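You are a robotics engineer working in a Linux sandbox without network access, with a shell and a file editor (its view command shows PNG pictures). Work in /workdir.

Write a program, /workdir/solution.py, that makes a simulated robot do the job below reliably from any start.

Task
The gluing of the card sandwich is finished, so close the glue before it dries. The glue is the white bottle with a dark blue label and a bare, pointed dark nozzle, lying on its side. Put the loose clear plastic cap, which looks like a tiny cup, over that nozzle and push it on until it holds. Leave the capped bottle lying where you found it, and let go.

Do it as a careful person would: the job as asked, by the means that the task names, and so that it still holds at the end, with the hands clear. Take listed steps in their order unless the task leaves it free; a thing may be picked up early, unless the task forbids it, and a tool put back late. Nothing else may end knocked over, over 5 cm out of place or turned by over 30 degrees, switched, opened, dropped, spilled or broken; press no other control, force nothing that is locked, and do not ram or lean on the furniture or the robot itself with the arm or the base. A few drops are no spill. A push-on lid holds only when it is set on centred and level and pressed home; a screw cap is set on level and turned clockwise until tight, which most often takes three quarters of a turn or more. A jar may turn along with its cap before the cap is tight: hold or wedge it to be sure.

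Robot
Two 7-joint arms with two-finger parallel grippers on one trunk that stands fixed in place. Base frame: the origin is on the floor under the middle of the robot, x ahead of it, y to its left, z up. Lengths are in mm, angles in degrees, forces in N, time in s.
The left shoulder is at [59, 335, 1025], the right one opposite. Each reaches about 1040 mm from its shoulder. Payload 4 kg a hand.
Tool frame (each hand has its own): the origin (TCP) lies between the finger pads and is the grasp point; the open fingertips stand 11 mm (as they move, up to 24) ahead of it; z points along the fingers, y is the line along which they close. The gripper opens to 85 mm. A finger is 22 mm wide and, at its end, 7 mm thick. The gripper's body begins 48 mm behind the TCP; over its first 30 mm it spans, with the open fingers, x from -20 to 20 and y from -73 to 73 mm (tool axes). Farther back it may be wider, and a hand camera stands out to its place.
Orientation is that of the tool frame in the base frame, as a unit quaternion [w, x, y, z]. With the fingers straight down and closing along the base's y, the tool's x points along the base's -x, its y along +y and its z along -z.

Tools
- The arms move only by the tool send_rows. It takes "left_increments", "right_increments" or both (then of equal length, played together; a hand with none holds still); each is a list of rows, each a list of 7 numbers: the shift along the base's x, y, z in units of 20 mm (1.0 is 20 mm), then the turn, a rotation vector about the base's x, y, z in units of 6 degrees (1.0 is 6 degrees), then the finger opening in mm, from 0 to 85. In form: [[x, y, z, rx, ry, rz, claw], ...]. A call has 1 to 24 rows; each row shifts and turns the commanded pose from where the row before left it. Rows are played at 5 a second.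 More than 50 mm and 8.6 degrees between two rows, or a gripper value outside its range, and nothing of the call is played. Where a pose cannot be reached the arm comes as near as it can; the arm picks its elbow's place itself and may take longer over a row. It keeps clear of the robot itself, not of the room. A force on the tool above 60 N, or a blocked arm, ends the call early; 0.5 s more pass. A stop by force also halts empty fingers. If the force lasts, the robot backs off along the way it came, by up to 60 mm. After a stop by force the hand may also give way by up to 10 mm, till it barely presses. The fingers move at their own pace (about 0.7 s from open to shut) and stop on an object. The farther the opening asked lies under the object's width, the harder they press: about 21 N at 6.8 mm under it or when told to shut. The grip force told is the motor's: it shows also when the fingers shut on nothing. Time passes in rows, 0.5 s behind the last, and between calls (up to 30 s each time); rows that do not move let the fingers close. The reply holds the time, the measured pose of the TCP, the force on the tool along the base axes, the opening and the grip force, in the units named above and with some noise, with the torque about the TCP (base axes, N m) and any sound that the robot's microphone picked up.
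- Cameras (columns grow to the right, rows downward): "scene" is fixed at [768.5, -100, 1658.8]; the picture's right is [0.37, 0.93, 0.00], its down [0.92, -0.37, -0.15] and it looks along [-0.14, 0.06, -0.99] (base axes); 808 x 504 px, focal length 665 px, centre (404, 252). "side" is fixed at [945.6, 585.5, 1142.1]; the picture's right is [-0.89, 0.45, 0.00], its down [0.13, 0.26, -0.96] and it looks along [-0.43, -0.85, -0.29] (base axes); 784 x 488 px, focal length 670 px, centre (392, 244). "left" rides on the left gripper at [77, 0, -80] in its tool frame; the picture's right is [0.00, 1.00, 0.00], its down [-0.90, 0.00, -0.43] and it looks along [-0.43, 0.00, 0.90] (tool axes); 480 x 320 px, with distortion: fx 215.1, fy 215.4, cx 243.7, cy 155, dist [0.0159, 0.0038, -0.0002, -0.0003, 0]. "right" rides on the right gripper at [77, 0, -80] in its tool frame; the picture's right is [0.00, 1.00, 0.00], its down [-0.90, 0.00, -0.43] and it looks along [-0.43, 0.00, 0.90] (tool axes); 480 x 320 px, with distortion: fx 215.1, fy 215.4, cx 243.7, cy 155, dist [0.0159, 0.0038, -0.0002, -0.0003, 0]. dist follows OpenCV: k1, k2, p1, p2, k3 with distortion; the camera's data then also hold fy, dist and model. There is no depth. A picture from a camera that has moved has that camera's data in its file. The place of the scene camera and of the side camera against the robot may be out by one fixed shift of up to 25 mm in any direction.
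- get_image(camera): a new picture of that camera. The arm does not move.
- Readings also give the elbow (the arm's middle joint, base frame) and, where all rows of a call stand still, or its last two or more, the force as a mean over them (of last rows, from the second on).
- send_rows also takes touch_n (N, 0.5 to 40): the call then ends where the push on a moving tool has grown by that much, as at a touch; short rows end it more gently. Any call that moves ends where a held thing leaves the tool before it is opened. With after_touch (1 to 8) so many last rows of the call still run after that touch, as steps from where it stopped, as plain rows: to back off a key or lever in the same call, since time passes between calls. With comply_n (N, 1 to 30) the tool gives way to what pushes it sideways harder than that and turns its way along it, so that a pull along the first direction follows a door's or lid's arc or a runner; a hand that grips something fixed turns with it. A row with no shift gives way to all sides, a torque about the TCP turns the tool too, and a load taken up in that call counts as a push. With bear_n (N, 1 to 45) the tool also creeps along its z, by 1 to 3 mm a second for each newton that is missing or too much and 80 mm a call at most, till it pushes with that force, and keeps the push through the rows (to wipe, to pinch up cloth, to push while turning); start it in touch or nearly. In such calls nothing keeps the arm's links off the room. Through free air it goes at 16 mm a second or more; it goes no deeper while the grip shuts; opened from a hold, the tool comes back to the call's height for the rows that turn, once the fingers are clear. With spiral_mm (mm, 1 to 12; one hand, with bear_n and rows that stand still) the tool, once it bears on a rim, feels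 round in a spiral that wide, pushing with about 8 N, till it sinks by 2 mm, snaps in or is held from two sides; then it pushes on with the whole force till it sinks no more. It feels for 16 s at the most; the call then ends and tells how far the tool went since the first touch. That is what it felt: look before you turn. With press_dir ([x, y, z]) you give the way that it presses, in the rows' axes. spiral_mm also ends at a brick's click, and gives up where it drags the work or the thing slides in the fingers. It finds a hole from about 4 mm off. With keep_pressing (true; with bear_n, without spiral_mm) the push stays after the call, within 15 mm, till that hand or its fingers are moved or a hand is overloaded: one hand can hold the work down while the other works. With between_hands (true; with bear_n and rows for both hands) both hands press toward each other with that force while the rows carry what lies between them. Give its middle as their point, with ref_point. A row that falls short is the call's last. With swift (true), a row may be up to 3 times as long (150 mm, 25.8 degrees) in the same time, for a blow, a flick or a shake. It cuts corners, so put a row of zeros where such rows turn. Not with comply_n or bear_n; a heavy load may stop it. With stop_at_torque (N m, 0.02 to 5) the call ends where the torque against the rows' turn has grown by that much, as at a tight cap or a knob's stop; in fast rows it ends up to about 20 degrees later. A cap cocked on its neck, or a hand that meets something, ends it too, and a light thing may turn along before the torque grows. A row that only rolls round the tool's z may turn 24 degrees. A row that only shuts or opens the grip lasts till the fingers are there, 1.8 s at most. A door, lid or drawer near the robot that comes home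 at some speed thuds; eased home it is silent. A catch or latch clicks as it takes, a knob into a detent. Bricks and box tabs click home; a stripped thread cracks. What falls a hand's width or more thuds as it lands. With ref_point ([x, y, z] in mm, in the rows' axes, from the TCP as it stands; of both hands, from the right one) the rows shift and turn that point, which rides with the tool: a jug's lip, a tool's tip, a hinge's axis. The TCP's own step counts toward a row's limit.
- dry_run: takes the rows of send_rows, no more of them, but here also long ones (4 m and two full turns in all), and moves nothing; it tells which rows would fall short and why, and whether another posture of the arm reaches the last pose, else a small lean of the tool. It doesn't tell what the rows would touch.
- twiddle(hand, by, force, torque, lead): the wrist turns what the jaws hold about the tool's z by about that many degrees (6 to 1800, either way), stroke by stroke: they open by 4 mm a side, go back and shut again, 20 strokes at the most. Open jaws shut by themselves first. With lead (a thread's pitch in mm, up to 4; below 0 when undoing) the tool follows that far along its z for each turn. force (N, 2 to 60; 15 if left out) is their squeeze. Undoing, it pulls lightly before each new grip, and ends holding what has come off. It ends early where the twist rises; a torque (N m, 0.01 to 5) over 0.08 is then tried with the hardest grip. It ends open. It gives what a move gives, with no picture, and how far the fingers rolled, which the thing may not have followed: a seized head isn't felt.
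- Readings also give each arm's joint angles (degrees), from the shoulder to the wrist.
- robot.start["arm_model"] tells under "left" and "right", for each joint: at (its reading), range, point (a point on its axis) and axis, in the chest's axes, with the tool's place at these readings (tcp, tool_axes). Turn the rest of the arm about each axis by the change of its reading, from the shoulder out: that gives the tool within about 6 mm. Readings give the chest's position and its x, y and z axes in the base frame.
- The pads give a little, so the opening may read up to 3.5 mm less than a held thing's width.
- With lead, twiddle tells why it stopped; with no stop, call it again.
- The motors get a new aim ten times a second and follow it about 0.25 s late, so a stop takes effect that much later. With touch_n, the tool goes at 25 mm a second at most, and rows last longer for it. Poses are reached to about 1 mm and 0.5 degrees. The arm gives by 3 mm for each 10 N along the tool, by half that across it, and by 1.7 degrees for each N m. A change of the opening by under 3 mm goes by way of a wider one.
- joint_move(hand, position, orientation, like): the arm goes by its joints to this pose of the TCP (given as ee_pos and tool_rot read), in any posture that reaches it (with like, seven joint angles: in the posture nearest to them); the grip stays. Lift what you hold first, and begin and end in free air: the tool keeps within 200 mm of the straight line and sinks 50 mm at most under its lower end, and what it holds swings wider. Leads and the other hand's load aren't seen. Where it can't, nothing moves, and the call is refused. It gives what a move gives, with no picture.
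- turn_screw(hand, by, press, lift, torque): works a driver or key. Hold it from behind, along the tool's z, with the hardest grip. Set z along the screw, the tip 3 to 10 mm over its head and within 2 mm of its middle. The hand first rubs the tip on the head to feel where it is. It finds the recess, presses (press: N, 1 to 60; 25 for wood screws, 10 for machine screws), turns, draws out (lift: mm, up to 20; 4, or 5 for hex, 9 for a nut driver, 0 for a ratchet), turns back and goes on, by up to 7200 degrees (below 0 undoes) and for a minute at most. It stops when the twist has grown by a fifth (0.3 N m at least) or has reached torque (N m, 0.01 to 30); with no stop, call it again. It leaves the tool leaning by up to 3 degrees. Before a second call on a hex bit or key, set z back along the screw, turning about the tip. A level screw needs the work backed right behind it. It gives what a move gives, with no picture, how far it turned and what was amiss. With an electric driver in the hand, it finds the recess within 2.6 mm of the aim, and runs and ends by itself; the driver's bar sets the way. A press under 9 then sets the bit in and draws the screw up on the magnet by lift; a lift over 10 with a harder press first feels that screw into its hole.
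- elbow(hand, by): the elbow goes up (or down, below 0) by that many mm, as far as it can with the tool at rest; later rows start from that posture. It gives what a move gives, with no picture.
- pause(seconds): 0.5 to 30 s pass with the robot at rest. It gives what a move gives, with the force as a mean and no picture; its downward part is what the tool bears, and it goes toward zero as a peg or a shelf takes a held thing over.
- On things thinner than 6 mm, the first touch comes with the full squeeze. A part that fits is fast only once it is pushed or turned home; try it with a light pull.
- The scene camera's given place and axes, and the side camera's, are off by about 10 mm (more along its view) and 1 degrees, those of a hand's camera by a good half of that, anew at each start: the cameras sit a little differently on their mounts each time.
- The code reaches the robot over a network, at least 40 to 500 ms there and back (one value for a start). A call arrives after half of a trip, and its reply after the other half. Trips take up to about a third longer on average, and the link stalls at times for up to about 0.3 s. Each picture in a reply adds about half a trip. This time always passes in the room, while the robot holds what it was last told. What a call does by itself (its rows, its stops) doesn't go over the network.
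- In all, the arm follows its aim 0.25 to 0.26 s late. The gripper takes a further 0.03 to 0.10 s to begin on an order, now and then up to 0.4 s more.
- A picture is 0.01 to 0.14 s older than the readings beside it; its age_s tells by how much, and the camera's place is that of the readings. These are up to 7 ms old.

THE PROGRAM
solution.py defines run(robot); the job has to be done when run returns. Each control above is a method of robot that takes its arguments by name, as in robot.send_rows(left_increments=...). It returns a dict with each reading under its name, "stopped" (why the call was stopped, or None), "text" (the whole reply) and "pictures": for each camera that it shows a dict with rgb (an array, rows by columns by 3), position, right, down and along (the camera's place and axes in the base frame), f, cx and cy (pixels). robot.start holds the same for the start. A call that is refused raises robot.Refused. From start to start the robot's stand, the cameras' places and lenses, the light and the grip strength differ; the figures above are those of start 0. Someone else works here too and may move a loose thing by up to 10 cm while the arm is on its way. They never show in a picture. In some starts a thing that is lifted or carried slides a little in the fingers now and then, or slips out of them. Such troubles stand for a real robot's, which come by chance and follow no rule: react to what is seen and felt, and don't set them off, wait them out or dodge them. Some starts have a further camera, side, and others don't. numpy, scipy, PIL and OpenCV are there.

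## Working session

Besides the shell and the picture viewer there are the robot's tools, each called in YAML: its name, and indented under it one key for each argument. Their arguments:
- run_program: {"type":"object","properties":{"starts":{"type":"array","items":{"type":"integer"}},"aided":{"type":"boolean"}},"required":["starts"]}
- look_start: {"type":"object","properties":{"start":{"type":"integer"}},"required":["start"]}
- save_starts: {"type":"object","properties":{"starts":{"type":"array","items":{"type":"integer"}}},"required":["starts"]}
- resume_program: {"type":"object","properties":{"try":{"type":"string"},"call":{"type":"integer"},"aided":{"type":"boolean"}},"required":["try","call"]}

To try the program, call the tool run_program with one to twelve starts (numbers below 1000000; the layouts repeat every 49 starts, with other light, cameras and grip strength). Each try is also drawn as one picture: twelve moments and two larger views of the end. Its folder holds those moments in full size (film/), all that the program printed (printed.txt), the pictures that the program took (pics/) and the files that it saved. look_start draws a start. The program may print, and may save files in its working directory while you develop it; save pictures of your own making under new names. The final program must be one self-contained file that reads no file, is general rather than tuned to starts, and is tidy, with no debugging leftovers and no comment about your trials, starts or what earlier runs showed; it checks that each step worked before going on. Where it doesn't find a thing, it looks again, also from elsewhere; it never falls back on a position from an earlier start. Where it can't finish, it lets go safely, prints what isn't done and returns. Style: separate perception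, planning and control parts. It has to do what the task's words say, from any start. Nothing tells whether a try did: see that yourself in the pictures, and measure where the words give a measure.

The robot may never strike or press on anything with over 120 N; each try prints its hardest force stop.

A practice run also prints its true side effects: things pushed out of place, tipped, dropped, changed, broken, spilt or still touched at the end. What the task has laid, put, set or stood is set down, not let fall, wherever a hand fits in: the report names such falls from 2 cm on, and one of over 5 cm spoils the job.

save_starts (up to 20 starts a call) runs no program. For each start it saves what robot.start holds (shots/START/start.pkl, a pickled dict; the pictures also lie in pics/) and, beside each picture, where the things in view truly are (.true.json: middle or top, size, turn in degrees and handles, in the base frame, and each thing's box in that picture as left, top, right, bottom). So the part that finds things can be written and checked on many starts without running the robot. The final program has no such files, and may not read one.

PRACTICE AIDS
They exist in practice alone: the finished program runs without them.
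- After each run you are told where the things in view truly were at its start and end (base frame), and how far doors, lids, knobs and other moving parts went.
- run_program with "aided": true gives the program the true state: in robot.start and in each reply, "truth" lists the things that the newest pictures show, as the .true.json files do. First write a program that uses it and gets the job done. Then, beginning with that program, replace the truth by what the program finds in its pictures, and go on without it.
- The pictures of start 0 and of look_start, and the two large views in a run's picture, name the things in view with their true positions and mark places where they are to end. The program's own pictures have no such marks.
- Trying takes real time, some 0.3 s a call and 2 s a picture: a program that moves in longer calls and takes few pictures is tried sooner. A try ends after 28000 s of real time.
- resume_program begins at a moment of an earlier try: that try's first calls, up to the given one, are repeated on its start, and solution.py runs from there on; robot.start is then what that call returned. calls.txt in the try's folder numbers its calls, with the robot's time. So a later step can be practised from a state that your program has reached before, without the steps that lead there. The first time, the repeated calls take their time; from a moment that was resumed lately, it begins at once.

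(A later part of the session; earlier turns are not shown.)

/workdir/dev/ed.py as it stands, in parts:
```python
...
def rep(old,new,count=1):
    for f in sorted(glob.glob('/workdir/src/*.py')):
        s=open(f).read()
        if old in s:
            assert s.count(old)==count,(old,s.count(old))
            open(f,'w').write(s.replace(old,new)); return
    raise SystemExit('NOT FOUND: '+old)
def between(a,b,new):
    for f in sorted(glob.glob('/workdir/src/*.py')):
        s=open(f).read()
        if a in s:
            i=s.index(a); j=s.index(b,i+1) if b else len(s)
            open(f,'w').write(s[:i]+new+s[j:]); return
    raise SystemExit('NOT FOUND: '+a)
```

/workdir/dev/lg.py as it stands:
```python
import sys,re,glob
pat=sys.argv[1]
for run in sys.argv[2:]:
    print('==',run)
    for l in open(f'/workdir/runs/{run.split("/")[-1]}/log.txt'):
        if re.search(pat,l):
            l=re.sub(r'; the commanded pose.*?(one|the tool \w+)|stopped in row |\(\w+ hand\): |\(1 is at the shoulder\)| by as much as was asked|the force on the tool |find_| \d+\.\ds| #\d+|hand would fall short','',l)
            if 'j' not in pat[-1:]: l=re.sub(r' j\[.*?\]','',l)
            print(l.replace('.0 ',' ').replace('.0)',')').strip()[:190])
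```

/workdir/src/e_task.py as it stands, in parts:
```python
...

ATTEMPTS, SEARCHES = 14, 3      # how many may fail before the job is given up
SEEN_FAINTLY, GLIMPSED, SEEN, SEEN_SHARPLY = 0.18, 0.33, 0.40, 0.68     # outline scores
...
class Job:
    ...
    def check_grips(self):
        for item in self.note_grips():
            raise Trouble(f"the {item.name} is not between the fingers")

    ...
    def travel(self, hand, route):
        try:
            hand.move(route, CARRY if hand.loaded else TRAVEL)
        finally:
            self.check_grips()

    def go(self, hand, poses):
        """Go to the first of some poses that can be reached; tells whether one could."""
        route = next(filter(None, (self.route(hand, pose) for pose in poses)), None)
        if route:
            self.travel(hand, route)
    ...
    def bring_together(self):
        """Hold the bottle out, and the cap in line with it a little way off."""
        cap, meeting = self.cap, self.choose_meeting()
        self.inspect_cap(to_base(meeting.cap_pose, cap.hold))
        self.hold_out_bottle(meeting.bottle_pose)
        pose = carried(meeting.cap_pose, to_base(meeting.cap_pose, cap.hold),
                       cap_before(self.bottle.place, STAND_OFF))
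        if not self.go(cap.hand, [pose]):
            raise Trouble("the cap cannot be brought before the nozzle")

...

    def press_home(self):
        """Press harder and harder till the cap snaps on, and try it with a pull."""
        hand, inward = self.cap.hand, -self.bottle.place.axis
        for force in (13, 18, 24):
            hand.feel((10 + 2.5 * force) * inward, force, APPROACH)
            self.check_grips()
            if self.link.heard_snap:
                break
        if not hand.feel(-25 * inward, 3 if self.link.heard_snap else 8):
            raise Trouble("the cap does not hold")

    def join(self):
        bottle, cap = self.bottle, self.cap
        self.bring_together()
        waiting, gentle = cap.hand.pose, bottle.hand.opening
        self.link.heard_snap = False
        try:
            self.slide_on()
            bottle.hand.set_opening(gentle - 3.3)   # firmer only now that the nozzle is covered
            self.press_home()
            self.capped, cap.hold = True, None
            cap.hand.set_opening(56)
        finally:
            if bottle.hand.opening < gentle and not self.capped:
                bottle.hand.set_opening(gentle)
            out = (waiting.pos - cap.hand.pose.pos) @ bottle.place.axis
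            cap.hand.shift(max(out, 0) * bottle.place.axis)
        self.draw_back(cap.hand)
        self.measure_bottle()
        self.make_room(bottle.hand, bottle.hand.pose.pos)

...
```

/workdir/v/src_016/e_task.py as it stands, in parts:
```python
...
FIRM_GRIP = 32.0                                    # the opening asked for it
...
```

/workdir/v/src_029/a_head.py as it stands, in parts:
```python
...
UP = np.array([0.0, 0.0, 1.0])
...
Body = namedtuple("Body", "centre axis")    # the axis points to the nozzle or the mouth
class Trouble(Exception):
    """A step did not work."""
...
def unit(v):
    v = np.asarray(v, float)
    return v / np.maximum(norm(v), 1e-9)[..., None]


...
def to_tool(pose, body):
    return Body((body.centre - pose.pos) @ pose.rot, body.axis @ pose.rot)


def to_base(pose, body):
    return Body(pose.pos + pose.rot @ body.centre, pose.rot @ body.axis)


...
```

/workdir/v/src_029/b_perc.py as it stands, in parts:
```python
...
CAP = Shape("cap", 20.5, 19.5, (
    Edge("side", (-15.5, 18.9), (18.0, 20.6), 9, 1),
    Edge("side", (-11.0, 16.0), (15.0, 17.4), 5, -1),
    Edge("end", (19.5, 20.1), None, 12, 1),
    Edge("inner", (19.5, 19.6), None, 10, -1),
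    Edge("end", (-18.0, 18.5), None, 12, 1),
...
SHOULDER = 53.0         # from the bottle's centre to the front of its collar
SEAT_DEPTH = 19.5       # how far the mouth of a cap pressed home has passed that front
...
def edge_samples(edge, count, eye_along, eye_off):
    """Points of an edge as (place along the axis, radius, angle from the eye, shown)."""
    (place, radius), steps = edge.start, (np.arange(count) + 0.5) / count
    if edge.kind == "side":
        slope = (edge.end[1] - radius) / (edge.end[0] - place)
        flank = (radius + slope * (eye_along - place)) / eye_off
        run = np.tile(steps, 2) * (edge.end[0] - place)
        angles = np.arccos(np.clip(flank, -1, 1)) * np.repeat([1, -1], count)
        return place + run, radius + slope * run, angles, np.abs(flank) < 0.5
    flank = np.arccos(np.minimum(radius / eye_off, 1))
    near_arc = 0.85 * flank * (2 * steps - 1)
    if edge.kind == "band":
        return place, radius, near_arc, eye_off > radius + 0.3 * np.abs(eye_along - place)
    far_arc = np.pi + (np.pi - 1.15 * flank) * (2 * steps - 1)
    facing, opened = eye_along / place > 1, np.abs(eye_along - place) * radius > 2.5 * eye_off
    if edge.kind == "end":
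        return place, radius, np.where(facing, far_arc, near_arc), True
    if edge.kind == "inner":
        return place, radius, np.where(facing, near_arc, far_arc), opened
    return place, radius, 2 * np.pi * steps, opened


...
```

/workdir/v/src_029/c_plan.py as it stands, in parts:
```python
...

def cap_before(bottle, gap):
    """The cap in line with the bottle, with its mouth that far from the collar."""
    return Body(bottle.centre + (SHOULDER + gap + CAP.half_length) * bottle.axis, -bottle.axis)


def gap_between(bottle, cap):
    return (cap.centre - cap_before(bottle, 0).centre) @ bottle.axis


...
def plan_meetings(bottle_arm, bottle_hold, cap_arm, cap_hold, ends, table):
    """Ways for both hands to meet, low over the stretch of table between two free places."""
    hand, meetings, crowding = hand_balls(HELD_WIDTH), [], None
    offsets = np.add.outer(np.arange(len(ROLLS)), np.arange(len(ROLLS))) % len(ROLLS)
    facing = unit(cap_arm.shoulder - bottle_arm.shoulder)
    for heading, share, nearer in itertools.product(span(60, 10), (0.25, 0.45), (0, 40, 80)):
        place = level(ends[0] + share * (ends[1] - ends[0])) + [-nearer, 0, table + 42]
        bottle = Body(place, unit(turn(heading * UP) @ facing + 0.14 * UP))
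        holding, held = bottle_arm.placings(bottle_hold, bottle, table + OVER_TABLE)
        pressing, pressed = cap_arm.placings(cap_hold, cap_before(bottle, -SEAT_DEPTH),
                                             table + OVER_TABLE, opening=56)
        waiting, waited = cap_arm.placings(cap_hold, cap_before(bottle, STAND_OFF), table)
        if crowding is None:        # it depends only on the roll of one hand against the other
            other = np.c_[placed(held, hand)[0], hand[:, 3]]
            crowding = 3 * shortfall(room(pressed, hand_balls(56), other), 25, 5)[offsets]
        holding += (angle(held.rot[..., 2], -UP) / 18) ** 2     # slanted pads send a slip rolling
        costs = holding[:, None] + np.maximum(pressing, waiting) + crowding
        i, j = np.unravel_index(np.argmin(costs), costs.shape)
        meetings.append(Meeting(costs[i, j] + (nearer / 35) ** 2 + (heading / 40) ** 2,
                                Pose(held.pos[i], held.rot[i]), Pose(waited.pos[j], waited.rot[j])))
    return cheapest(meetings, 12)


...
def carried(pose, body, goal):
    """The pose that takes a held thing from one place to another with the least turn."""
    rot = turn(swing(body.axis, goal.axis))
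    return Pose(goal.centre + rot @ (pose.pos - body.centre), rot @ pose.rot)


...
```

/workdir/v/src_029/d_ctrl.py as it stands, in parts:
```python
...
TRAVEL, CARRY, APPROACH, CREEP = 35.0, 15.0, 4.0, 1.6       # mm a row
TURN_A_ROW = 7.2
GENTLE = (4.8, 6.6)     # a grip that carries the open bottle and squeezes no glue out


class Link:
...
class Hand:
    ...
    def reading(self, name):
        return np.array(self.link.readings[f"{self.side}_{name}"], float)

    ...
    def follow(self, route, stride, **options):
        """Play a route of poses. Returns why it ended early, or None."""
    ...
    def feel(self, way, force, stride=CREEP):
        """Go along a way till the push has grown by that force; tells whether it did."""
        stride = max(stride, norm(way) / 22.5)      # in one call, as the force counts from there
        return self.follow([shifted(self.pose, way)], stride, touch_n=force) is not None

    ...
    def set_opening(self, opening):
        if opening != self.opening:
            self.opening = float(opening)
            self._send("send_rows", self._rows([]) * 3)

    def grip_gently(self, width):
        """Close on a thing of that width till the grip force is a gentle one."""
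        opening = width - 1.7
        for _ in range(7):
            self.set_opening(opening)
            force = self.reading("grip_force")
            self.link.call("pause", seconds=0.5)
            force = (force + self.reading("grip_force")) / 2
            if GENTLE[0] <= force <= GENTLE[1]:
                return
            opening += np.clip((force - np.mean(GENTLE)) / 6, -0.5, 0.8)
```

View /workdir/runs/029_start1247/film.png

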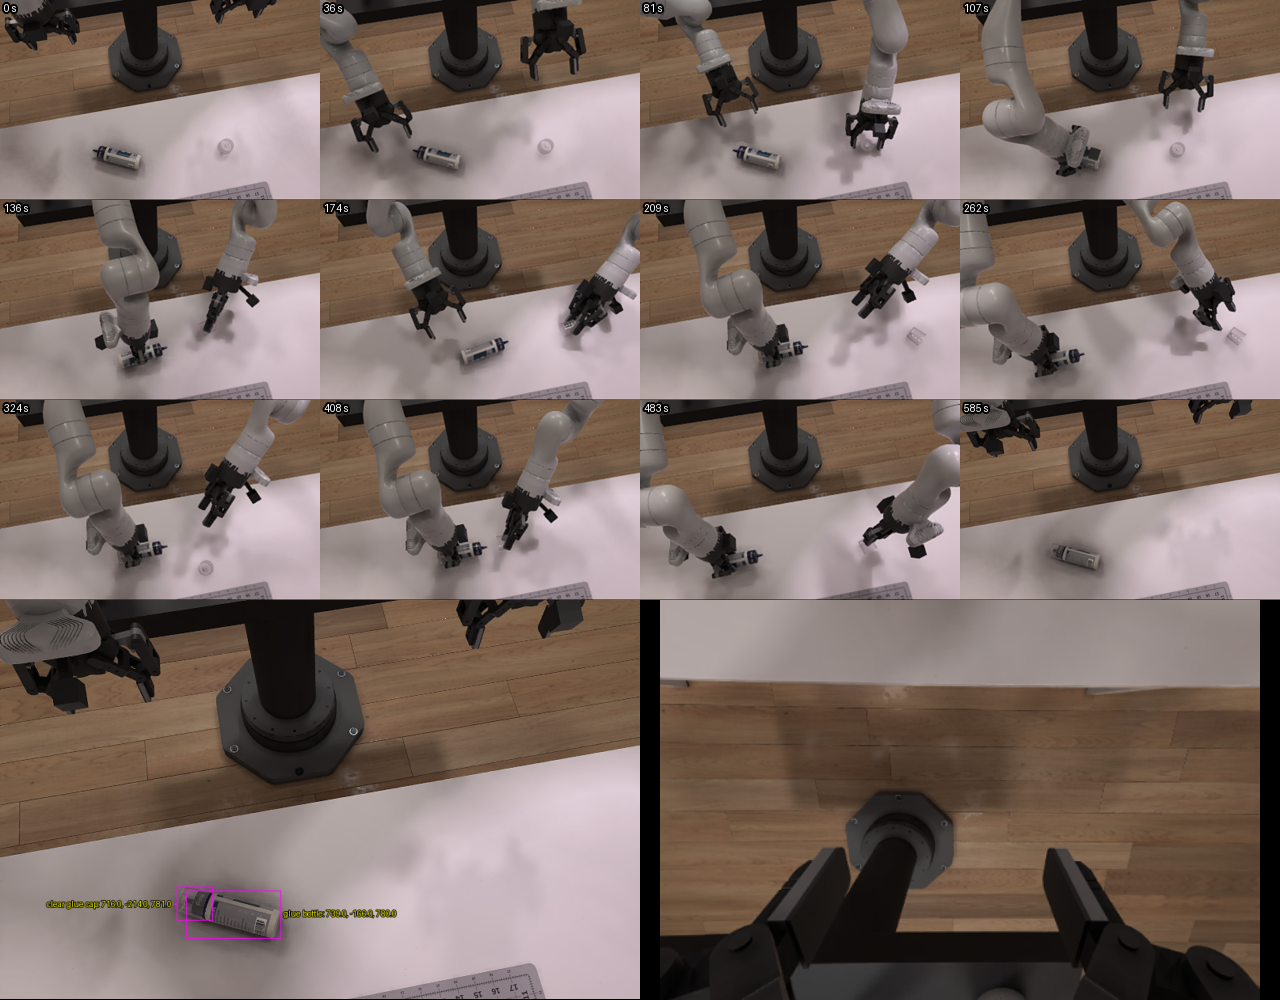

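```bash
cd /workdir && PYTHONPATH=dev python - <<'E'
from ed import *
rep('ATTEMPTS, SEARCHES = 14, 3 ','ATTEMPTS, SEARCHES = 24, 3 ')
rep('''GENTLE = (4.8, 6.6)     # a grip that carries the open bottle and squeezes no glue out
''','''GENTLE = (4.8, 6.6)     # a grip that carries the open bottle and squeezes no glue out
BRACING = 16.5          # one that holds it against the push on the cap
''')
rep('''    def grip_gently(self, width):''','''    def tighten(self, force):
        """Grip with at least that force, by steps too long for the fingers to open first."""
        while self.reading("grip_force") < force and self.opening > FIRM_GRIP:
            self.set_opening(self.opening - 3.3)

    def grip_gently(self, width):''')
rep('''            self.check_grips()
            if not touched:
                raise Trouble("the cap did not come to its seat")
            if gap_between(bottle.place, cap.place) < -SEAT_DEPTH / 2:
                return
''','''            gap = gap_between(bottle.place, to_base(cap.hand.pose, cap.hold))
            if touched and gap < -SEAT_DEPTH / 2:
                return
            self.check_grips()
            if not touched:
                raise Trouble("the cap did not come to its seat")
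''')
between('    def press_home','    def join(','''    def mend_grips(self):
        """If one of the joined things has left its fingers, grip it where the other holds it."""
        for item, other in itertools.permutations(self.items):
            hand = item.hand
            if other.hand.loaded and not hand.loaded:
                place = facing(to_base(other.hand.pose, other.hold), -SEAT_DEPTH)
                pose = carried(hand.pose, to_base(hand.pose, item.hold), place)
                hand.set_opening(56)
                hand.follow([pose], APPROACH, touch_n=4)
                hand.set_opening(FIRM_GRIP)
                item.hold = to_tool(hand.pose, place)
        self.check_grips()

    def press_home(self):
        """Press harder and harder till the cap snaps on, and try it with a pull."""
        bottle, hand = self.bottle, self.cap.hand
        self.mend_grips()
        bottle.hand.tighten(BRACING)        # only now that the nozzle is covered
        for force in (13, 18, 24):
            hand.feel(-(10 + 2.5 * force) * bottle.place.axis, force, APPROACH)
            self.mend_grips()
            if self.link.heard_snap:
                break
        if not hand.feel(25 * bottle.place.axis, 3 if self.link.heard_snap else 8):
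            raise Trouble("the cap does not hold")
        self.mend_grips()

''')
rep('''            bottle.hand.set_opening(gentle - 3.3)   # firmer only now that the nozzle is covered
''','')
rep('''    facing = unit(cap_arm.shoulder - bottle_arm.shoulder)''','''    toward = unit(cap_arm.shoulder - bottle_arm.shoulder)''')
rep('@ facing + 0.14 * UP','@ toward + 0.14 * UP')
between('def cap_before','def gap_between','''def facing(body, gap):
    """The cap in line with a bottle, or the reverse, with that gap between mouth and collar."""
    return Body(body.centre + (SHOULDER + gap + CAP.half_length) * body.axis, -body.axis)


''')
E
sed -i 's/cap_before(/facing(/g' src/c_plan.py src/e_task.py
sed -i 's/facing, opened = /faced, opened = /; s/np.where(facing, /np.where(faced, /' src/b_perc.py; grep -n 'facing' src/*.py
cat > dev/x_weak.py <<'E'


# ---- development: press with too weak a grip on the bottle ----
Hand.tighten = lambda self, force: None
E
sh dev/mk.sh dev/x_weak.py
```

```text
src/c_plan.py:175:def facing(body, gap):
src/c_plan.py:181:    return (cap.centre - facing(bottle, 0).centre) @ bottle.axis
src/c_plan.py:187:    return [facing(aimed, gap) for gap in (ENTRY_GAP - 2, -SEAT_DEPTH - 4)]
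src/c_plan.py:199:        pressing, pressed = cap_arm.placings(cap_hold, facing(bottle, -SEAT_DEPTH),
src/c_plan.py:201:        waiting, waited = cap_arm.placings(cap_hold, facing(bottle, STAND_OFF), table)
src/e_task.py:394:                       facing(self.bottle.place, STAND_OFF))
src/e_task.py:421:            approach = self.cap_route([facing(bottle.place, ENTRY_GAP)])
src/e_task.py:440:                place = facing(to_base(other.hand.pose, other.hold), -SEAT_DEPTH)
1559 solution.py
```

run_program:
  starts: [1146,3,4,18]
  aided: true

```text
start 1146: the program ran to its end; ended at 2577 s after 1405 calls; force stops 0; side effects: none; picture: runs/033_start1146/film.png
truly, at the start (base frame, mm): glue bottle middle [741.0, -213.0, 779.0], turned 155.0 degrees; clear glue cap middle [770.0, 100.0, 779.0], turned -90.0 degrees
truly, at the end (base frame, mm): glue bottle middle [758.0, -187.0, 779.0], turned -25.0 degrees; clear glue cap middle [764.0, 102.0, 779.0], turned 7.0 degrees
truly, parts that move: inner tile bottom flap turns from 180 (shut) to 0 (open) degrees: 12.1 at the start, 12.1 to 12.1 on the way, 12.1 at the end; inner tile right flap turns from 180 (shut) to 0 (open) degrees: 28.1 at the start, 28.1 to 28.1 on the way, 28.1 at the end; outer tile bottom flap turns from 180 (shut) to 0 (open) degrees: 10.1 at the start, 10.1 to 10.1 on the way, 10.1 at the end; inner tile left flap turns from 180 (shut) to 0 (open) degrees: 16.1 at the start, 16.1 to 16.1 on the way, 16.1 at the end; outer tile right flap turns from 180 (shut) to 0 (open) degrees: 14.1 at the start, 14.1 to 14.1 on the way, 14.1 at the end; outer tile left flap turns from 180 (shut) to 0 (open) degrees: 9.1 at the start, 9.1 to 9.1 on the way, 9.1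 at the end; inner tile top flap turns from 180 (shut) to 0 (open) degrees: 34.1 at the start, 34.1 to 34.1 on the way, 34.1 at the end; outer tile top flap turns from 180 (shut) to 0 (open) degrees: 30.1 at the start, 30.1 to 30.1 on the way, 30.1 at the end
Trouble: the cap is not between the fingers.
Trouble: the cap does not hold.
Trouble: the collar was not seen through the cap.
Trouble: the cap is not between the fingers.
Trouble: the cap did not come to lie still within reach.
Trouble: the cap is not between the fingers.
Trouble: the cap is not between the fingers.
Trouble: the cap is not between the fingers.
Trouble: the cap is not between the fingers.
Trouble: the cap is not between the fingers.
Trouble: the bottle is not between the fingers.
Trouble: the cap does not hold.
Trouble: the cap is not between the fingers.
Trouble: the collar was not seen through the cap.
Trouble: the cap does not hold.
Trouble: the cap has slid between the fingers.
Trouble: the cap has slid between the fingers.
Trouble: the cap is not between the fingers.
Trouble: the cap is not between the fingers.
Trouble: the cap does not hold.
Trouble: the cap has slid between the fingers.
Trouble: the cap sat badly between the fingers.
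Trouble: the bottle is not between the fingers.
Trouble: the cap does not hold.
Not done: the cap is not on the glue bottle.

start 3: the program ran to its end; ended at 361 s after 246 calls; force stops 0; side effects: glue bottle/cap tipped; picture: runs/033_start3/film.png
truly, at the start (base frame, mm): glue bottle middle [841.0, -163.0, 779.0], turned 155.0 degrees; clear glue cap middle [870.0, 150.0, 779.0], turned -90.0 degrees
truly, at the end (base frame, mm): glue bottle middle [853.0, -155.0, 780.0], turned 152.0 degrees; clear glue cap middle [825.0, -207.0, 779.0], turned 152.0 degrees
truly, parts that move: inner tile bottom flap turns from 180 (shut) to 0 (open) degrees: 12.1 at the start, 12.1 to 12.1 on the way, 12.1 at the end; inner tile right flap turns from 180 (shut) to 0 (open) degrees: 28.1 at the start, 28.1 to 28.1 on the way, 28.1 at the end; outer tile bottom flap turns from 180 (shut) to 0 (open) degrees: 10.1 at the start, 10.1 to 10.1 on the way, 10.1 at the end; inner tile left flap turns from 180 (shut) to 0 (open) degrees: 16.1 at the start, 16.1 to 16.1 on the way, 16.1 at the end; outer tile right flap turns from 180 (shut) to 0 (open) degrees: 14.1 at the start, 14.1 to 14.1 on the way, 14.1 at the end; outer tile left flap turns from 180 (shut) to 0 (open) degrees: 9.1 at the start, 9.1 to 9.1 on the way, 9.1 at the end; inner tile top flap turns from 180 (shut) to 0 (open) degrees: 34.1 at the start, 34.1 to 34.1 on the way, 34.1 at the end
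Trouble: the cap does not hold.
Trouble: the left hand was stopped: stopped in row 2 (left hand): the force on the tool changed by as much as was asked (hand on the other arm); the commanded pose now lies on the row's line, as far along as the tool got.
Trouble: the cap does not hold.
Trouble: the bottle sat badly between the fingers.
Done: the glue is closed and lies where it was found.

start 4: the program ran to its end; ended at 177 s after 105 calls; force stops 0; side effects: none; picture: runs/033_start4/film.png
truly, at the start (base frame, mm): glue bottle middle [741.0, -163.0, 779.0], turned 155.0 degrees; clear glue cap middle [770.0, 150.0, 779.0], turned -90.0 degrees
truly, at the end (base frame, mm): glue bottle middle [744.0, -155.0, 780.0], turned 155.0 degrees; clear glue cap middle [721.0, -203.0, 781.0], turned 155.0 degrees
truly, parts that move: inner tile bottom flap turns from 180 (shut) to 0 (open) degrees: 12.1 at the start, 12.1 to 12.1 on the way, 12.1 at the end; inner tile right flap turns from 180 (shut) to 0 (open) degrees: 28.1 at the start, 28.1 to 28.1 on the way, 28.1 at the end; outer tile bottom flap turns from 180 (shut) to 0 (open) degrees: 10.1 at the start, 10.1 to 10.1 on the way, 10.1 at the end; inner tile left flap turns from 180 (shut) to 0 (open) degrees: 16.1 at the start, 16.1 to 16.1 on the way, 16.1 at the end; outer tile right flap turns from 180 (shut) to 0 (open) degrees: 14.1 at the start, 14.1 to 14.1 on the way, 14.1 at the end; outer tile left flap turns from 180 (shut) to 0 (open) degrees: 9.1 at the start, 9.1 to 9.1 on the way, 9.1 at the end; inner tile top flap turns from 180 (shut) to 0 (open) degrees: 34.1 at the start, 34.1 to 34.1 on the way, 34.1 at the end; outer tile top flap turns from 180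 (shut) to 0 (open) degrees: 30.1 at the start, 30.1 to 30.1 on the way, 30.1 at the end
Done: the glue is closed and lies where it was found.

start 18: the program ran to its end; ended at 174 s after 87 calls; force stops 0; side effects: none; picture: runs/033_start18/film.png
truly, at the start (base frame, mm): glue bottle middle [791.0, -213.0, 779.0], turned 155.0 degrees
truly, at the end (base frame, mm): glue bottle middle [798.0, -204.0, 780.0], turned 154.0 degrees; clear glue cap middle [775.0, -252.0, 781.0], turned 154.0 degrees
truly, parts that move: inner tile bottom flap turns from 180 (shut) to 0 (open) degrees: 12.1 at the start, 12.1 to 12.1 on the way, 12.1 at the end; inner tile right flap turns from 180 (shut) to 0 (open) degrees: 28.1 at the start, 28.1 to 28.1 on the way, 28.1 at the end; outer tile bottom flap turns from 180 (shut) to 0 (open) degrees: 10.1 at the start, 10.1 to 10.1 on the way, 10.1 at the end; inner tile left flap turns from 180 (shut) to 0 (open) degrees: 16.1 at the start, 16.1 to 16.1 on the way, 16.1 at the end; outer tile right flap turns from 180 (shut) to 0 (open) degrees: 14.1 at the start, 14.1 to 14.1 on the way, 14.1 at the end; outer tile left flap turns from 180 (shut) to 0 (open) degrees: 9.1 at the start, 9.1 to 9.1 on the way, 9.1 at the end; inner tile top flap turns from 180 (shut) to 0 (open) degrees: 34.1 at the start, 34.1 to 34.1 on the way, 34.1 at the end
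Done: the glue is closed and lies where it was found.
```

```bash
cd /workdir && python dev/lg.py 'press_home|mend|!!|held_bottle' runs/033_* | grep -v ' dry ' | cut -c1-170
```

```text
== runs/033_start1146
!! bring_together>inspect_cap the left hand was stopped: 17 the held thing left the tool
!! inspect_cap>check_grips the cap is not between the fingers
185 held_bottle (748.1 -133.1 799.2) h90 p8 0.65 slid(0.3 0.1 -1.4) 0.3 T(748 -134 800) y10 t82
198 t416 join>press_home L n12 (745.9 -99.9 810.6) F(0.5 -1.1 -1.5) ask32 w40.8 g21.6 og5.3 13 11 changed
199 t420 join>press_home L n15 (749.3 -140.1 804.1) F(-2.3 12.9 2.5) ask32 w40.8 g21.6 og5.4 18
200 t424 join>press_home L n19 (755 -176.1 797.5) F(-0.3 -0.1 -0.2) ask32 w41.2 g21.8 og5.9 24 16 changed (hand on the other arm)
201 t428 join>press_home L n17 (757 -149.6 800.1) F(-0.7 -0.2 0.7) ask32 w41.2 g21.4 og5.3 8
!! join>press_home the cap does not hold
220 held_bottle (750.3 -163.3 798.8) h87 p-5 0.38 slid(-29.5 -0.1 2.5) 13 T(751 -173 794) y12 t80
223 held_bottle (750.7 -144.1 797.5) h91 p14 0.67 slid(-9.1 -0.3 -2.9) 6.4 T(751 -144 797) y19 t75
226 held_bottle (748.9 -135.4 801.2) h90 p8 0.68 slid(0.1 -0.2 -0.2) 0.3 T(748 -136 801) y11 t80
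!! slide_on>sight_collar the collar was not seen through the cap
!! examine>make_room the left hand was stopped: 8 the held thing left the tool
!! make_room>check_grips the cap is not between the fingers
!! take>reach_over the cap did not come to lie still within reach
!! bring_together>inspect_cap the left hand was stopped: 2 the held thing left the tool
!! inspect_cap>check_grips the cap is not between the fingers
!! bring_together>inspect_cap the left hand was stopped: 9 the held thing left the tool
!! inspect_cap>check_grips the cap is not between the fingers
!! fetch_cap>set_down the left hand was stopped: 20 the held thing left the tool
!! set_down>check_grips the cap is not between the fingers
!! inspect_cap>check_grips the cap is not between the fingers
!! bring_together>inspect_cap the left hand was stopped: 7 the held thing left the tool
!! inspect_cap>check_grips the cap is not between the fingers
!! hold_out_bottle>check_grips the bottle is not between the fingers
891 held_bottle (750.5 -134.2 800.6) h90 p8 0.71 slid(0.2 0 0.6) 0.1 T(750 -135 801) y101 t82
898 t1671 join>press_home L n12 (743.1 -102.9 811.3) F(-0.3 6.8 0.9) ask32 w39.5 g16.7 og5.9 13
899 t1675 join>press_home L n15 (747 -146.9 804.1) F(-2.9 20.1 2.6) ask32 w40.7 g19.4 og5.9 18
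900 t1679 join>press_home L n19 (752.5 -203.8 796.1) F(1.1 -0.3 -0.7) ask32 w40.7 g20.1 og7.7 24 19 the arm was blocked (hand on the other arm)
901 t1684 join>press_home L n17 (753.3 -178.1 796.7) F(0.3 0.3 -0.4) ask32 w40.7 g19.2 og6.1 8
!! join>press_home the cap does not hold
!! bring_together>inspect_cap the left hand was stopped: 8 the held thing left the tool
!! inspect_cap>check_grips the cap is not between the fingers
972 held_bottle (751.5 -137.5 788.9) h89 p4 0.49 slid(-4.1 0.2 -12.1) 4.5 T(750 -172 790) y125 t81
!! slide_on>sight_collar the collar was not seen through the cap
992 held_bottle (749.4 -163.8 796) h91 p12 0.81 slid(-30.9 1.2 -1.3) 4.4 T(749 -164 796) y116 t77
995 held_bottle (750 -134.8 800.7) h90 p8 0.81 slid(0 0.1 -0.2) 0.2 T(750 -135 801) y125 t81
1005 t1866 join>press_home L n12 (747.7 -94 812.3) F(-0.3 1.7 -0.5) ask32 w40.8 g21.2 og6.5 13 10 changed
1006 t1869 join>press_home L n15 (752.4 -117.5 807.7) F(0.9 1.4 -0.8) ask32 w41.1 g22 og5.4 18 12 changed (hand on the other arm)
1007 t1873 join>press_home L n19 (757.8 -145 803.5) F(1.8 0.9 -1.1) ask32 w41.1 g22 og6.4 24 14 changed (hand on the other arm)
1008 t1877 join>press_home L n17 (758.5 -119.5 803.7) F(-0.6 1.1 -0.7) ask32 w41.1 g21.8 og6 8
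!! join>press_home the cap does not hold
1060 held_bottle (749.1 -132.9 798.3) h99 p3 0.55 slid(0.9 0 -3.3) 4.7 T(749 -133 799) y-175 t87
1063 held_bottle (750.1 -134.6 801.1) h100 p8 0.60 slid(-0.1 -0 -0.1) 0.2 T(750 -135 802) y177 t81
!! slide_on>sight_collar the cap has slid between the fingers
1085 held_bottle (750.3 -135.2 801.8) h90 p8 0.54 slid(-0 0.1 0.3) 0 T(750 -135 802) y169 t82
!! slide_on>sight_collar the cap has slid between the fingers
!! inspect_cap>check_grips the cap is not between the fingers
!! inspect_cap>set_down the left hand was stopped: 17 the held thing left the tool
!! set_down>check_grips the cap is not between the fingers
1225 held_bottle (751.7 -139 797.4) h90 p9 0.43 slid(-5 -1.5 -3.5) 1.3 T(753 -140 798) y169 t82
1235 t2284 join>press_home L n12 (748.7 -110.6 805.6) F(-0.1 6.7 0.9) ask32 w40.4 g20.2 og6.1 13
1236 t2288 join>press_home L n15 (751.9 -148.2 798.8) F(0.9 -0.1 -0.8) ask32 w40.4 g20.9 og7 18 14 changed (hand on the other arm)
1237 t2291 join>press_home L n19 (756.3 -170.3 795.6) F(0 0.8 0.4) ask32 w40.4 g20.8 og6 24 12 changed (hand on the other arm)
1238 t2295 join>press_home L n17 (757.8 -145.8 798.9) F(0.3 0.5 -0.2) ask32 w40.4 g20.7 og6.1 8
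!! join>press_home the cap does not hold
1257 held_bottle (750.5 -147.7 793) h88 p-1 0.42 slid(-15.8 -0.5 -5.6) 8.7 T(749 -176 794) y172 t85
1260 held_bottle (750 -162.5 797.8) h90 p13 0.66 slid(-27.7 0 0.4) 5.2 T(750 -163 798) y162 t77
1263 held_bottle (749.2 -136.2 797.5) h90 p9 0.69 slid(-0.1 0 -0.3) 0.5 T(749 -137 798) y168 t82
!! slide_on>sight_collar the cap has slid between the fingers
!! bring_together>inspect_cap the cap sat badly between the fingers
!! bring_together>hold_out_bottle the right hand was stopped: 9 the held thing left the tool
!! hold_out_bottle>check_grips the bottle is not between the fingers
1372 held_bottle (749.5 -136.3 803.6) h90 p8 0.66 slid(-0.8 0.1 1.5) 0 T(749 -137 804) y174 t82
1379 t2512 join>press_home L n12 (744.4 -96.6 812.9) F(0.2 -0.7 -1.4) ask32 w40 g19.4 og5.9 13 10 the held thing left the tool
1380 t2516 join>press_home L n15 (748.8 -139.7 806.7) F(-3.9 14.4 2.1) ask32 w40.3 g19.7 og5.9 18
1381 t2520 join>press_home L n19 (756.2 -191.9 800.7) F(-7.8 35.7 4.9) ask32 w40.7 g21 og6.1 24
1382 t2524 join>press_home L n17 (753.8 -169.3 802) F(-10.5 32.1 5.2) ask32 w40.7 g21.3 og6.8 8
!! join>press_home the cap does not hold
== runs/033_start18
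47 held_bottle (799.5 -130.7 803) h92 p14 0.54 slid(3.7 -0.1 -0.1) 6.6 T(798 -134 803) y-5 t82
50 held_bottle (797.9 -134.5 801.9) h90 p8 0.54 slid(0.2 -0 0) 0.3 T(797 -138 802) y-4 t88
57 t118 join>press_home L n12 (794.1 -98.2 807.7) F(-0.1 9.2 2) ask32 w39.6 g39.6 og7.7 13
58 t121 join>press_home L n15 (796.5 -134.8 803.6) F(0.5 0.3 -0.1) ask32 w39.6 g39.6 og6.6 18 13 changed snap
59 t122 join>press_home L n17 (796.2 -132.6 803.5) F(-0.2 -0.3 0.6) ask32 w39.6 g39.9 og6.9 3 4 changed
65 held_bottle (799.5 -188.1 797.9) h88 p7 0.36 slid(-30.9 -0.3 6.6) 0.4 T(801 -199 788) y-7 t83
== runs/033_start3
52 held_bottle (808 -81.8 802.2) h110 p7 0.65 slid(0.4 -0.3 -0.9) 0.6 T(808 -81 802) y13 t82
59 t103 join>press_home L n12 (790.5 -49 809.4) F(1.4 -1.3 -1) ask32 w40.2 g37.6 og6.5 13 12 changed
60 t107 join>press_home L n15 (807.5 -89.4 801.1) F(-10.2 12.6 4.3) ask32 w40.2 g36.8 og5.8 18  snap
61 t111 join>press_home L n17 (801.3 -72.3 801.6) F(-1.8 2.1 0.5) ask32 w40.2 g37.3 og5.1 3
!! join>press_home the cap does not hold
74 held_bottle (859.6 -110.1 785.3) h98 p5 0.34 slid(-29.9 -0.3 -14.3) 2.9 T(858 -117 790) y2 t81
77 held_bottle (850.1 -88.7 802.8) h108 p20 0.57 slid(-5.4 0.1 0.2) 14 T(850 -89 803) y-5 t69
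80 held_bottle (850.2 -84.3 798.8) h105 p17 0.57 slid(0.2 0.1 -4.1) 9.7 T(851 -84 799) y-4 t73
!! join>slide_on the left hand was stopped: 2 changed (hand on the other arm)
140 held_bottle (848.9 -84.6 802.7) h110 p7 0.67 slid(0.2 0.2 1.6) 0.7 T(850 -84 802) y7 t83
147 t214 join>press_home L n12 (834.4 -55.5 808.6) F(-3.4 7 1.1) ask32 w40.2 g37.2 og6.3 13
148 t216 join>press_home L n15 (845.9 -85.2 803.6) F(0 0.7 -0.1) ask32 w40.2 g37.1 og6.4 18 11 changed
149 t219 join>press_home L n19 (857.8 -110.3 797.4) F(0.2 0.2 -0.3) ask32 w40.2 g37.7 og6.4 24 13 changed
150 t223 join>press_home L n17 (851.9 -85.1 798.9) F(0.2 0.6 -0.6) ask32 w40.2 g37.4 og6.1 8
!! join>press_home the cap does not hold
163 held_bottle (855.5 -111 803) h112 p14 0.32 slid(-27.6 -0.2 5.9) 6.4 T(864 -119 790) y7 t81
!! bring_together>hold_out_bottle the bottle sat badly between the fingers
211 held_bottle (847.6 -83.8 800) h110 p8 0.68 slid(0.5 0 -0.2) 0.2 T(848 -83 800) y7 t82
218 t308 join>press_home L n12 (833 -60.9 808.8) F(-0.2 4.9 -0.2) ask32 w40.2 g37.9 og4.5 13
219 t310 join>press_home L n15 (840.5 -76.7 805.9) F(0.9 0.9 0.4) ask32 w40.2 g37 og3.4 18 7 the held thing left the tool
220 t313 join>press_home L n19 (853.4 -101.8 799) F(-0.2 0.4 -0.5) ask32 w40.2 g37.2 og2.6 24 13 changed (hand on the other arm)
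221 t315 join>press_home L n17 (850.7 -94.9 800.3) F(-0.3 0.4 -0.6) ask32 w40.2 g37.9 og3 8 7 the held thing left the tool
227 held_bottle (870.8 -147.5 798.4) h110 p12 0.33 slid(-26.8 -0.3 4.5) 5.2 T(879 -156 787) y8 t84
== runs/033_start4
68 held_bottle (748.8 -84.1 805.1) h99 p6 0.70 slid(0.1 0 1.1) 1.4 T(748 -83 804) y8 t82
75 t129 join>press_home L n12 (739.6 -48.2 810.7) F(-2.1 7.5 0.2) ask32 w39.6 g32.2 og7.1 13
76 t132 join>press_home L n15 (746 -81.3 805.8) F(-0.3 -0.1 0.5) ask32 w39.6 g31.6 og7.6 18 12 changed snap
77 t133 join>press_home L n17 (745.5 -78.5 806.5) F(-1.7 -1 -0.1) ask32 w39.6 g32.6 og7.4 3 4 changed
83 held_bottle (757.6 -133.8 802.4) h98 p7 0.34 slid(-30.2 0.7 5.5) 1.7 T(760 -143 795) y7 t84
```

```bash
cd /workdir && python dev/lg.py 'resting.* cap|plan_grasps|held_cap|!!|fetch_cap>take L n3 .*ask32|left the tool|set_down L|rake L n19' runs/033_start1146 | grep -v ' dry ' | cut -c1-135 | sed 's/bring_together>//; s/ F([^)]*)//; s/ next [0-9. ]*T/ T/' | head -120
```

```text
== runs/033_start1146
13 resting cap (769.9 100.2 778.6) h154 p-90 0.66 T(770 100 779) y-90 t0
13 resting cap (772.2 99.6 778.6) h-119 p3 0.48 T(770 100 779) y-90 t0
16 resting cap (770 99.4 778.8) h14 p-90 0.74 T(770 100 779) y-90 t0
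16 plan_grasps 0.5 o64 z(0.6 -0.2 -0.8) (-1.3 0 13.5) h180 p50
19 resting cap (769.2 99.6 780) h-8 p-90 0.62 T(770 100 779) y-90 t0
22 t73 fetch_cap>take L n3 (761.8 103 791.4) ask32 w40.3 g21.3 og0
22 plan_grasps 2.8 o64 z(0.1 0.1 -1) (-17 0 11) h180 p0
40 t105 inspect_cap L n17 (744.2 68.5 821.6) ask32 w32.1 g0.1 og6  17 the held thing left the tool
!! inspect_cap the left hand was stopped: 17 the held thing left the tool
!! inspect_cap>check_grips the cap is not between the fingers
48 resting cap (704.3 112.1 779.7) h-91 p3 0.21 T(875 61 780) y177 t93
51 resting cap (874.4 60.7 778.8) h-85 p3 0.31 T(875 61 780) y177 t93
54 resting cap (622.6 79.8 779.4) h85 p3 0.14 T(875 61 780) y177 t93
57 resting cap (874.2 60.6 779.2) h-86 p3 0.23 T(875 61 780) y177 t93
57 resting cap (716.6 87.7 778.9) h-105 p3 0.05 T(875 61 780) y177 t93
60 resting cap (697.6 -164.6 779.5) h-53 p3 0.26 T(875 61 780) y177 t93
63 resting cap (698.9 165.8 779) h94 p3 0.12 T(875 61 780) y177 t93
66 resting cap (671.9 76.3 779.6) h-97 p3 0.14 T(875 61 780) y177 t93
69 resting cap (611 123.5 779.3) h-3 p3 0.15 T(875 61 780) y177 t93
72 resting cap (700 241.6 779.4) h-119 p3 0.13 T(875 61 780) y177 t93
72 resting cap (689.7 122.4 778.9) h49 p3 0.06 T(875 61 780) y177 t93
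75 resting cap (875.1 60.9 778.6) h-87 p3 0.33 T(875 61 780) y177 t93
78 resting cap (875.1 60.7 778.1) h-85 p3 0.32 T(875 61 780) y177 t93
81 resting cap (875.2 61.2 779.1) h-88 p3 0.30 T(875 61 780) y177 t93
84 resting cap (783.2 182.4 779.4) h71 p-90 0.26 T(875 61 780) y177 t93
84 resting cap (874.8 60.7 778.9) h-88 p3 0.37 T(875 61 780) y177 t93
84 plan_grasps
84 plan_grasps
89 t204 reach_over>rake L n19 (867.8 61.1 813) ask4 w4.4 g0 og5.9 3 12 changed
96 resting cap (955.1 82.2 780) h88 p3 0.25 T(875 61 780) y177 t93
99 resting cap (875.5 59.8 777.6) h-86 p3 0.22 T(875 61 780) y177 t93
102 resting cap (875.4 60.8 778.9) h-87 p3 0.31 T(875 61 780) y177 t93
105 resting cap (807.3 169.1 779.1) h46 p-90 0.26 T(875 61 780) y177 t93
105 resting cap (875.2 60.1 778.2) h-87 p3 0.29 T(875 61 780) y177 t93
105 plan_grasps
105 plan_grasps
110 t248 reach_over>rake L n19 (862.2 61.5 814.4) ask4 w3.8 g0.1 og6.1 3 13 changed
117 resting cap (853.2 59.5 778.4) h-86 p3 0.32 T(852 59 780) y-176 t93
120 resting cap (956.1 137.2 778.1) h-1 p3 0.15 T(852 59 780) y-176 t93
123 resting cap (852.2 59.2 779.2) h-86 p3 0.34 T(852 59 780) y-176 t93
126 resting cap (852.6 58 777.8) h-86 p3 0.49 T(852 59 780) y-176 t93
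126 plan_grasps
126 plan_grasps 19.2 o64 z(0.3 -0.3 -0.9) (0 0 13) h0 p15
129 resting cap (852 59.6 777.5) h-86 p3 0.27 T(852 59 780) y-176 t93
132 resting cap (852.5 59.2 777.4) h-85 p3 0.36 T(852 59 780) y-176 t93
135 resting cap (853.1 59.8 777.2) h-85 p3 0.16 T(852 59 780) y-176 t93
138 resting cap (853.6 59.3 777.3) h-87 p3 0.34 T(852 59 780) y-176 t93
141 resting cap (852.7 58.8 779.1) h-87 p3 0.45 T(852 59 780) y-176 t93
141 plan_grasps
141 plan_grasps 19.2 o64 z(0.3 -0.3 -0.9) (0 0 13) h0 p15
146 t318 fetch_cap>take L n3 (847.3 63.6 790.5) ask32 w40.7 g19 og6.3
148 t322 fetch_cap>set_down L n14 (770.2 102.4 802.4) ask32 w40.7 g19.3 og5.7
149 t325 fetch_cap>set_down L n20 (769.1 101.2 791.3) ask32 w40.7 g19.1 og6.3 2 9 changed
150 t326 fetch_cap>set_down L n2 (768.8 101.3 792.9) ask32 w40.7 g19.5 og5.9
156 resting cap (773.1 92.7 778.4) h-15 p3 0.65 T(773 93 780) y-105 t93
156 plan_grasps 5.8 o64 z(0.7 -0.2 -0.7) (-1.4 0 13.4) h180 p45
160 resting cap (776.3 91.7 777.7) h-15 p3 0.37 T(773 93 780) y-105 t93
164 resting cap (773.4 92.5 778.5) h-15 p3 0.62 T(773 93 780) y-105 t93
164 plan_grasps 5.8 o64 z(0.7 -0.2 -0.7) (-1.4 0 13.4) h180 p45
170 t372 fetch_cap>take L n3 (762.5 95.8 785.2) ask32 w40.8 g21.7 og6.5
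175 held_cap (748.7 59.1 811.5) h-91 p-32 0.63 slid(1.3 0 1.4) 0.6 T(749 61 813) y136 t58
178 held_cap (751.8 56.4 809.5) h-60 p-27 0.56 slid(3.3 0.1 1) 1 T(750 59 812) y164 t63
181 held_cap (748.5 58.6 810.5) h-116 p-28 0.71 slid(1.5 0 1.4) 0.8 T(749 61 812) y125 t63
188 track_held_cap 0.77 slid(0 0 0) 0.0
190 track_held_cap 0.80 slid(0 0 0) 0.0
193 track_held_cap 0.76 slid(0 0 0) 0.0
196 track_held_cap 0.75 slid(0 0 0) 0.0
!! join>press_home the cap does not hold
208 held_cap (753 58.1 807.9) h-100 p-28 0.57 slid(2.8 1.1 -1.6) 9 T(750 69 815) y139 t60
211 held_cap (743 66.6 817.5) h-68 p-27 0.52 slid(-11.7 0.6 2.2) 7 T(745 65 816) y162 t64
214 held_cap (752.1 67.1 816.9) h-123 p-24 0.60 slid(-10 0.5 1.5) 7.8 T(752 67 817) y126 t66
217 held_cap (755.9 58.1 806.6) h-42 p-31 0.48 slid(8 0.1 -1.5) 9.5 T(745 61 814) y166 t58
229 track_held_cap 0.79 slid(7.2 -0 0) 1.7
231 track_held_cap 0.72 slid(0 0 0) 0.0
234 track_held_cap 0.72 slid(0 0 0) 0.0
!! slide_on>sight_collar the collar was not seen through the cap
246 t497 examine>make_room L n8 (740.6 45.2 824.2) ask32 w31.8 g0.1 og0  8 the held thing left the tool
!! examine>make_room the left hand was stopped: 8 the held thing left the tool
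!! make_room>check_grips the cap is not between the fingers
254 resting cap (702.4 90.2 778.3) h-94 p3 0.18 T(755 -119 780) y-114 t93
257 resting cap (640 28 778.5) h-43 p3 0.12 T(755 -119 780) y-114 t93
260 resting cap (684.9 108.7 778.5) h-108 p3 0.14 T(755 -119 780) y-114 t93
263 resting cap (686.5 119.8 778.5) h-6 p3 0.14 T(755 -119 780) y-114 t93
263 resting cap (694.9 47.1 779.7) h53 p3 0.05 T(755 -119 780) y-114 t93
266 resting cap (755.1 -119.2 778.4) h156 p3 0.28 T(755 -119 780) y-114 t93
271 resting cap (754.4 -120 779) h157 p3 0.33 T(755 -119 780) y-114 t93
274 resting cap (754.2 -120.5 779.4) h156 p3 0.44 T(755 -119 780) y-114 t93
274 plan_grasps
274 plan_grasps
290 resting cap (754.5 -120.2 779.2) h156 p3 0.32 T(755 -119 780) y-114 t93
293 resting cap (754.1 -120.7 779.3) h156 p3 0.36 T(755 -119 780) y-114 t93
296 resting cap (754.4 -120.7 779.5) h156 p3 0.32 T(755 -119 780) y-114 t93
299 resting cap (754.8 -120.3 778) h157 p3 0.36 T(755 -119 780) y-114 t93
299 resting cap (755.1 -120.7 778.5) h156 p3 0.24 T(755 -119 780) y-114 t93
299 plan_grasps
299 plan_grasps
315 resting cap (752.2 -118.6 778.7) h-25 p3 0.34 T(755 -119 780) y-114 t93
318 resting cap (754.2 -120.7 779.2) h156 p3 0.37 T(755 -119 780) y-114 t93
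321 resting cap (755.1 -120.9 779.2) h156 p3 0.34 T(755 -119 780) y-114 t93
324 resting cap (755 -120.5 777.8) h157 p3 0.35 T(755 -119 780) y-114 t93
324 resting cap (755.4 -120.7 778.4) h157 p3 0.27 T(755 -119 780) y-114 t93
324 plan_grasps
324 plan_grasps
340 resting cap (755.1 -120.3 778.9) h156 p3 0.33 T(755 -119 780) y-114 t93
343 resting cap (754 -120.7 779.2) h156 p3 0.38 T(755 -119 780) y-114 t93
346 resting cap (754.6 -120.5 779) h156 p3 0.32 T(755 -119 780) y-114 t93
349 resting cap (755 -120.1 777.8) h157 p3 0.37 T(755 -119 780) y-114 t93
349 resting cap (755.5 -120.7 778) h156 p3 0.31 T(755 -119 780) y-114 t93
349 plan_grasps
349 plan_grasps
365 resting cap (756 -118.1 778.4) h155 p3 0.36 T(756 -117 780) y-114 t93
368 resting cap (754.9 -118.8 779.2) h155 p3 0.37 T(756 -117 780) y-114 t93
371 resting cap (754.8 -118.2 779.6) h-106 p-90 0.31 T(756 -117 780) y-114 t93
374 resting cap (755.8 -118.6 777.6) h157 p3 0.37 T(756 -117 780) y-114 t93
374 resting cap (756.2 -118.7 778.3) h156 p3 0.32 T(756 -117 780) y-114 t93
374 plan_grasps
374 plan_grasps
390 resting cap (755.6 -118 778.3) h156 p3 0.32 T(756 -117 780) y-114 t93
393 resting cap (755.2 -118.6 779.3) h156 p3 0.43 T(756 -117 780) y-114 t93
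```

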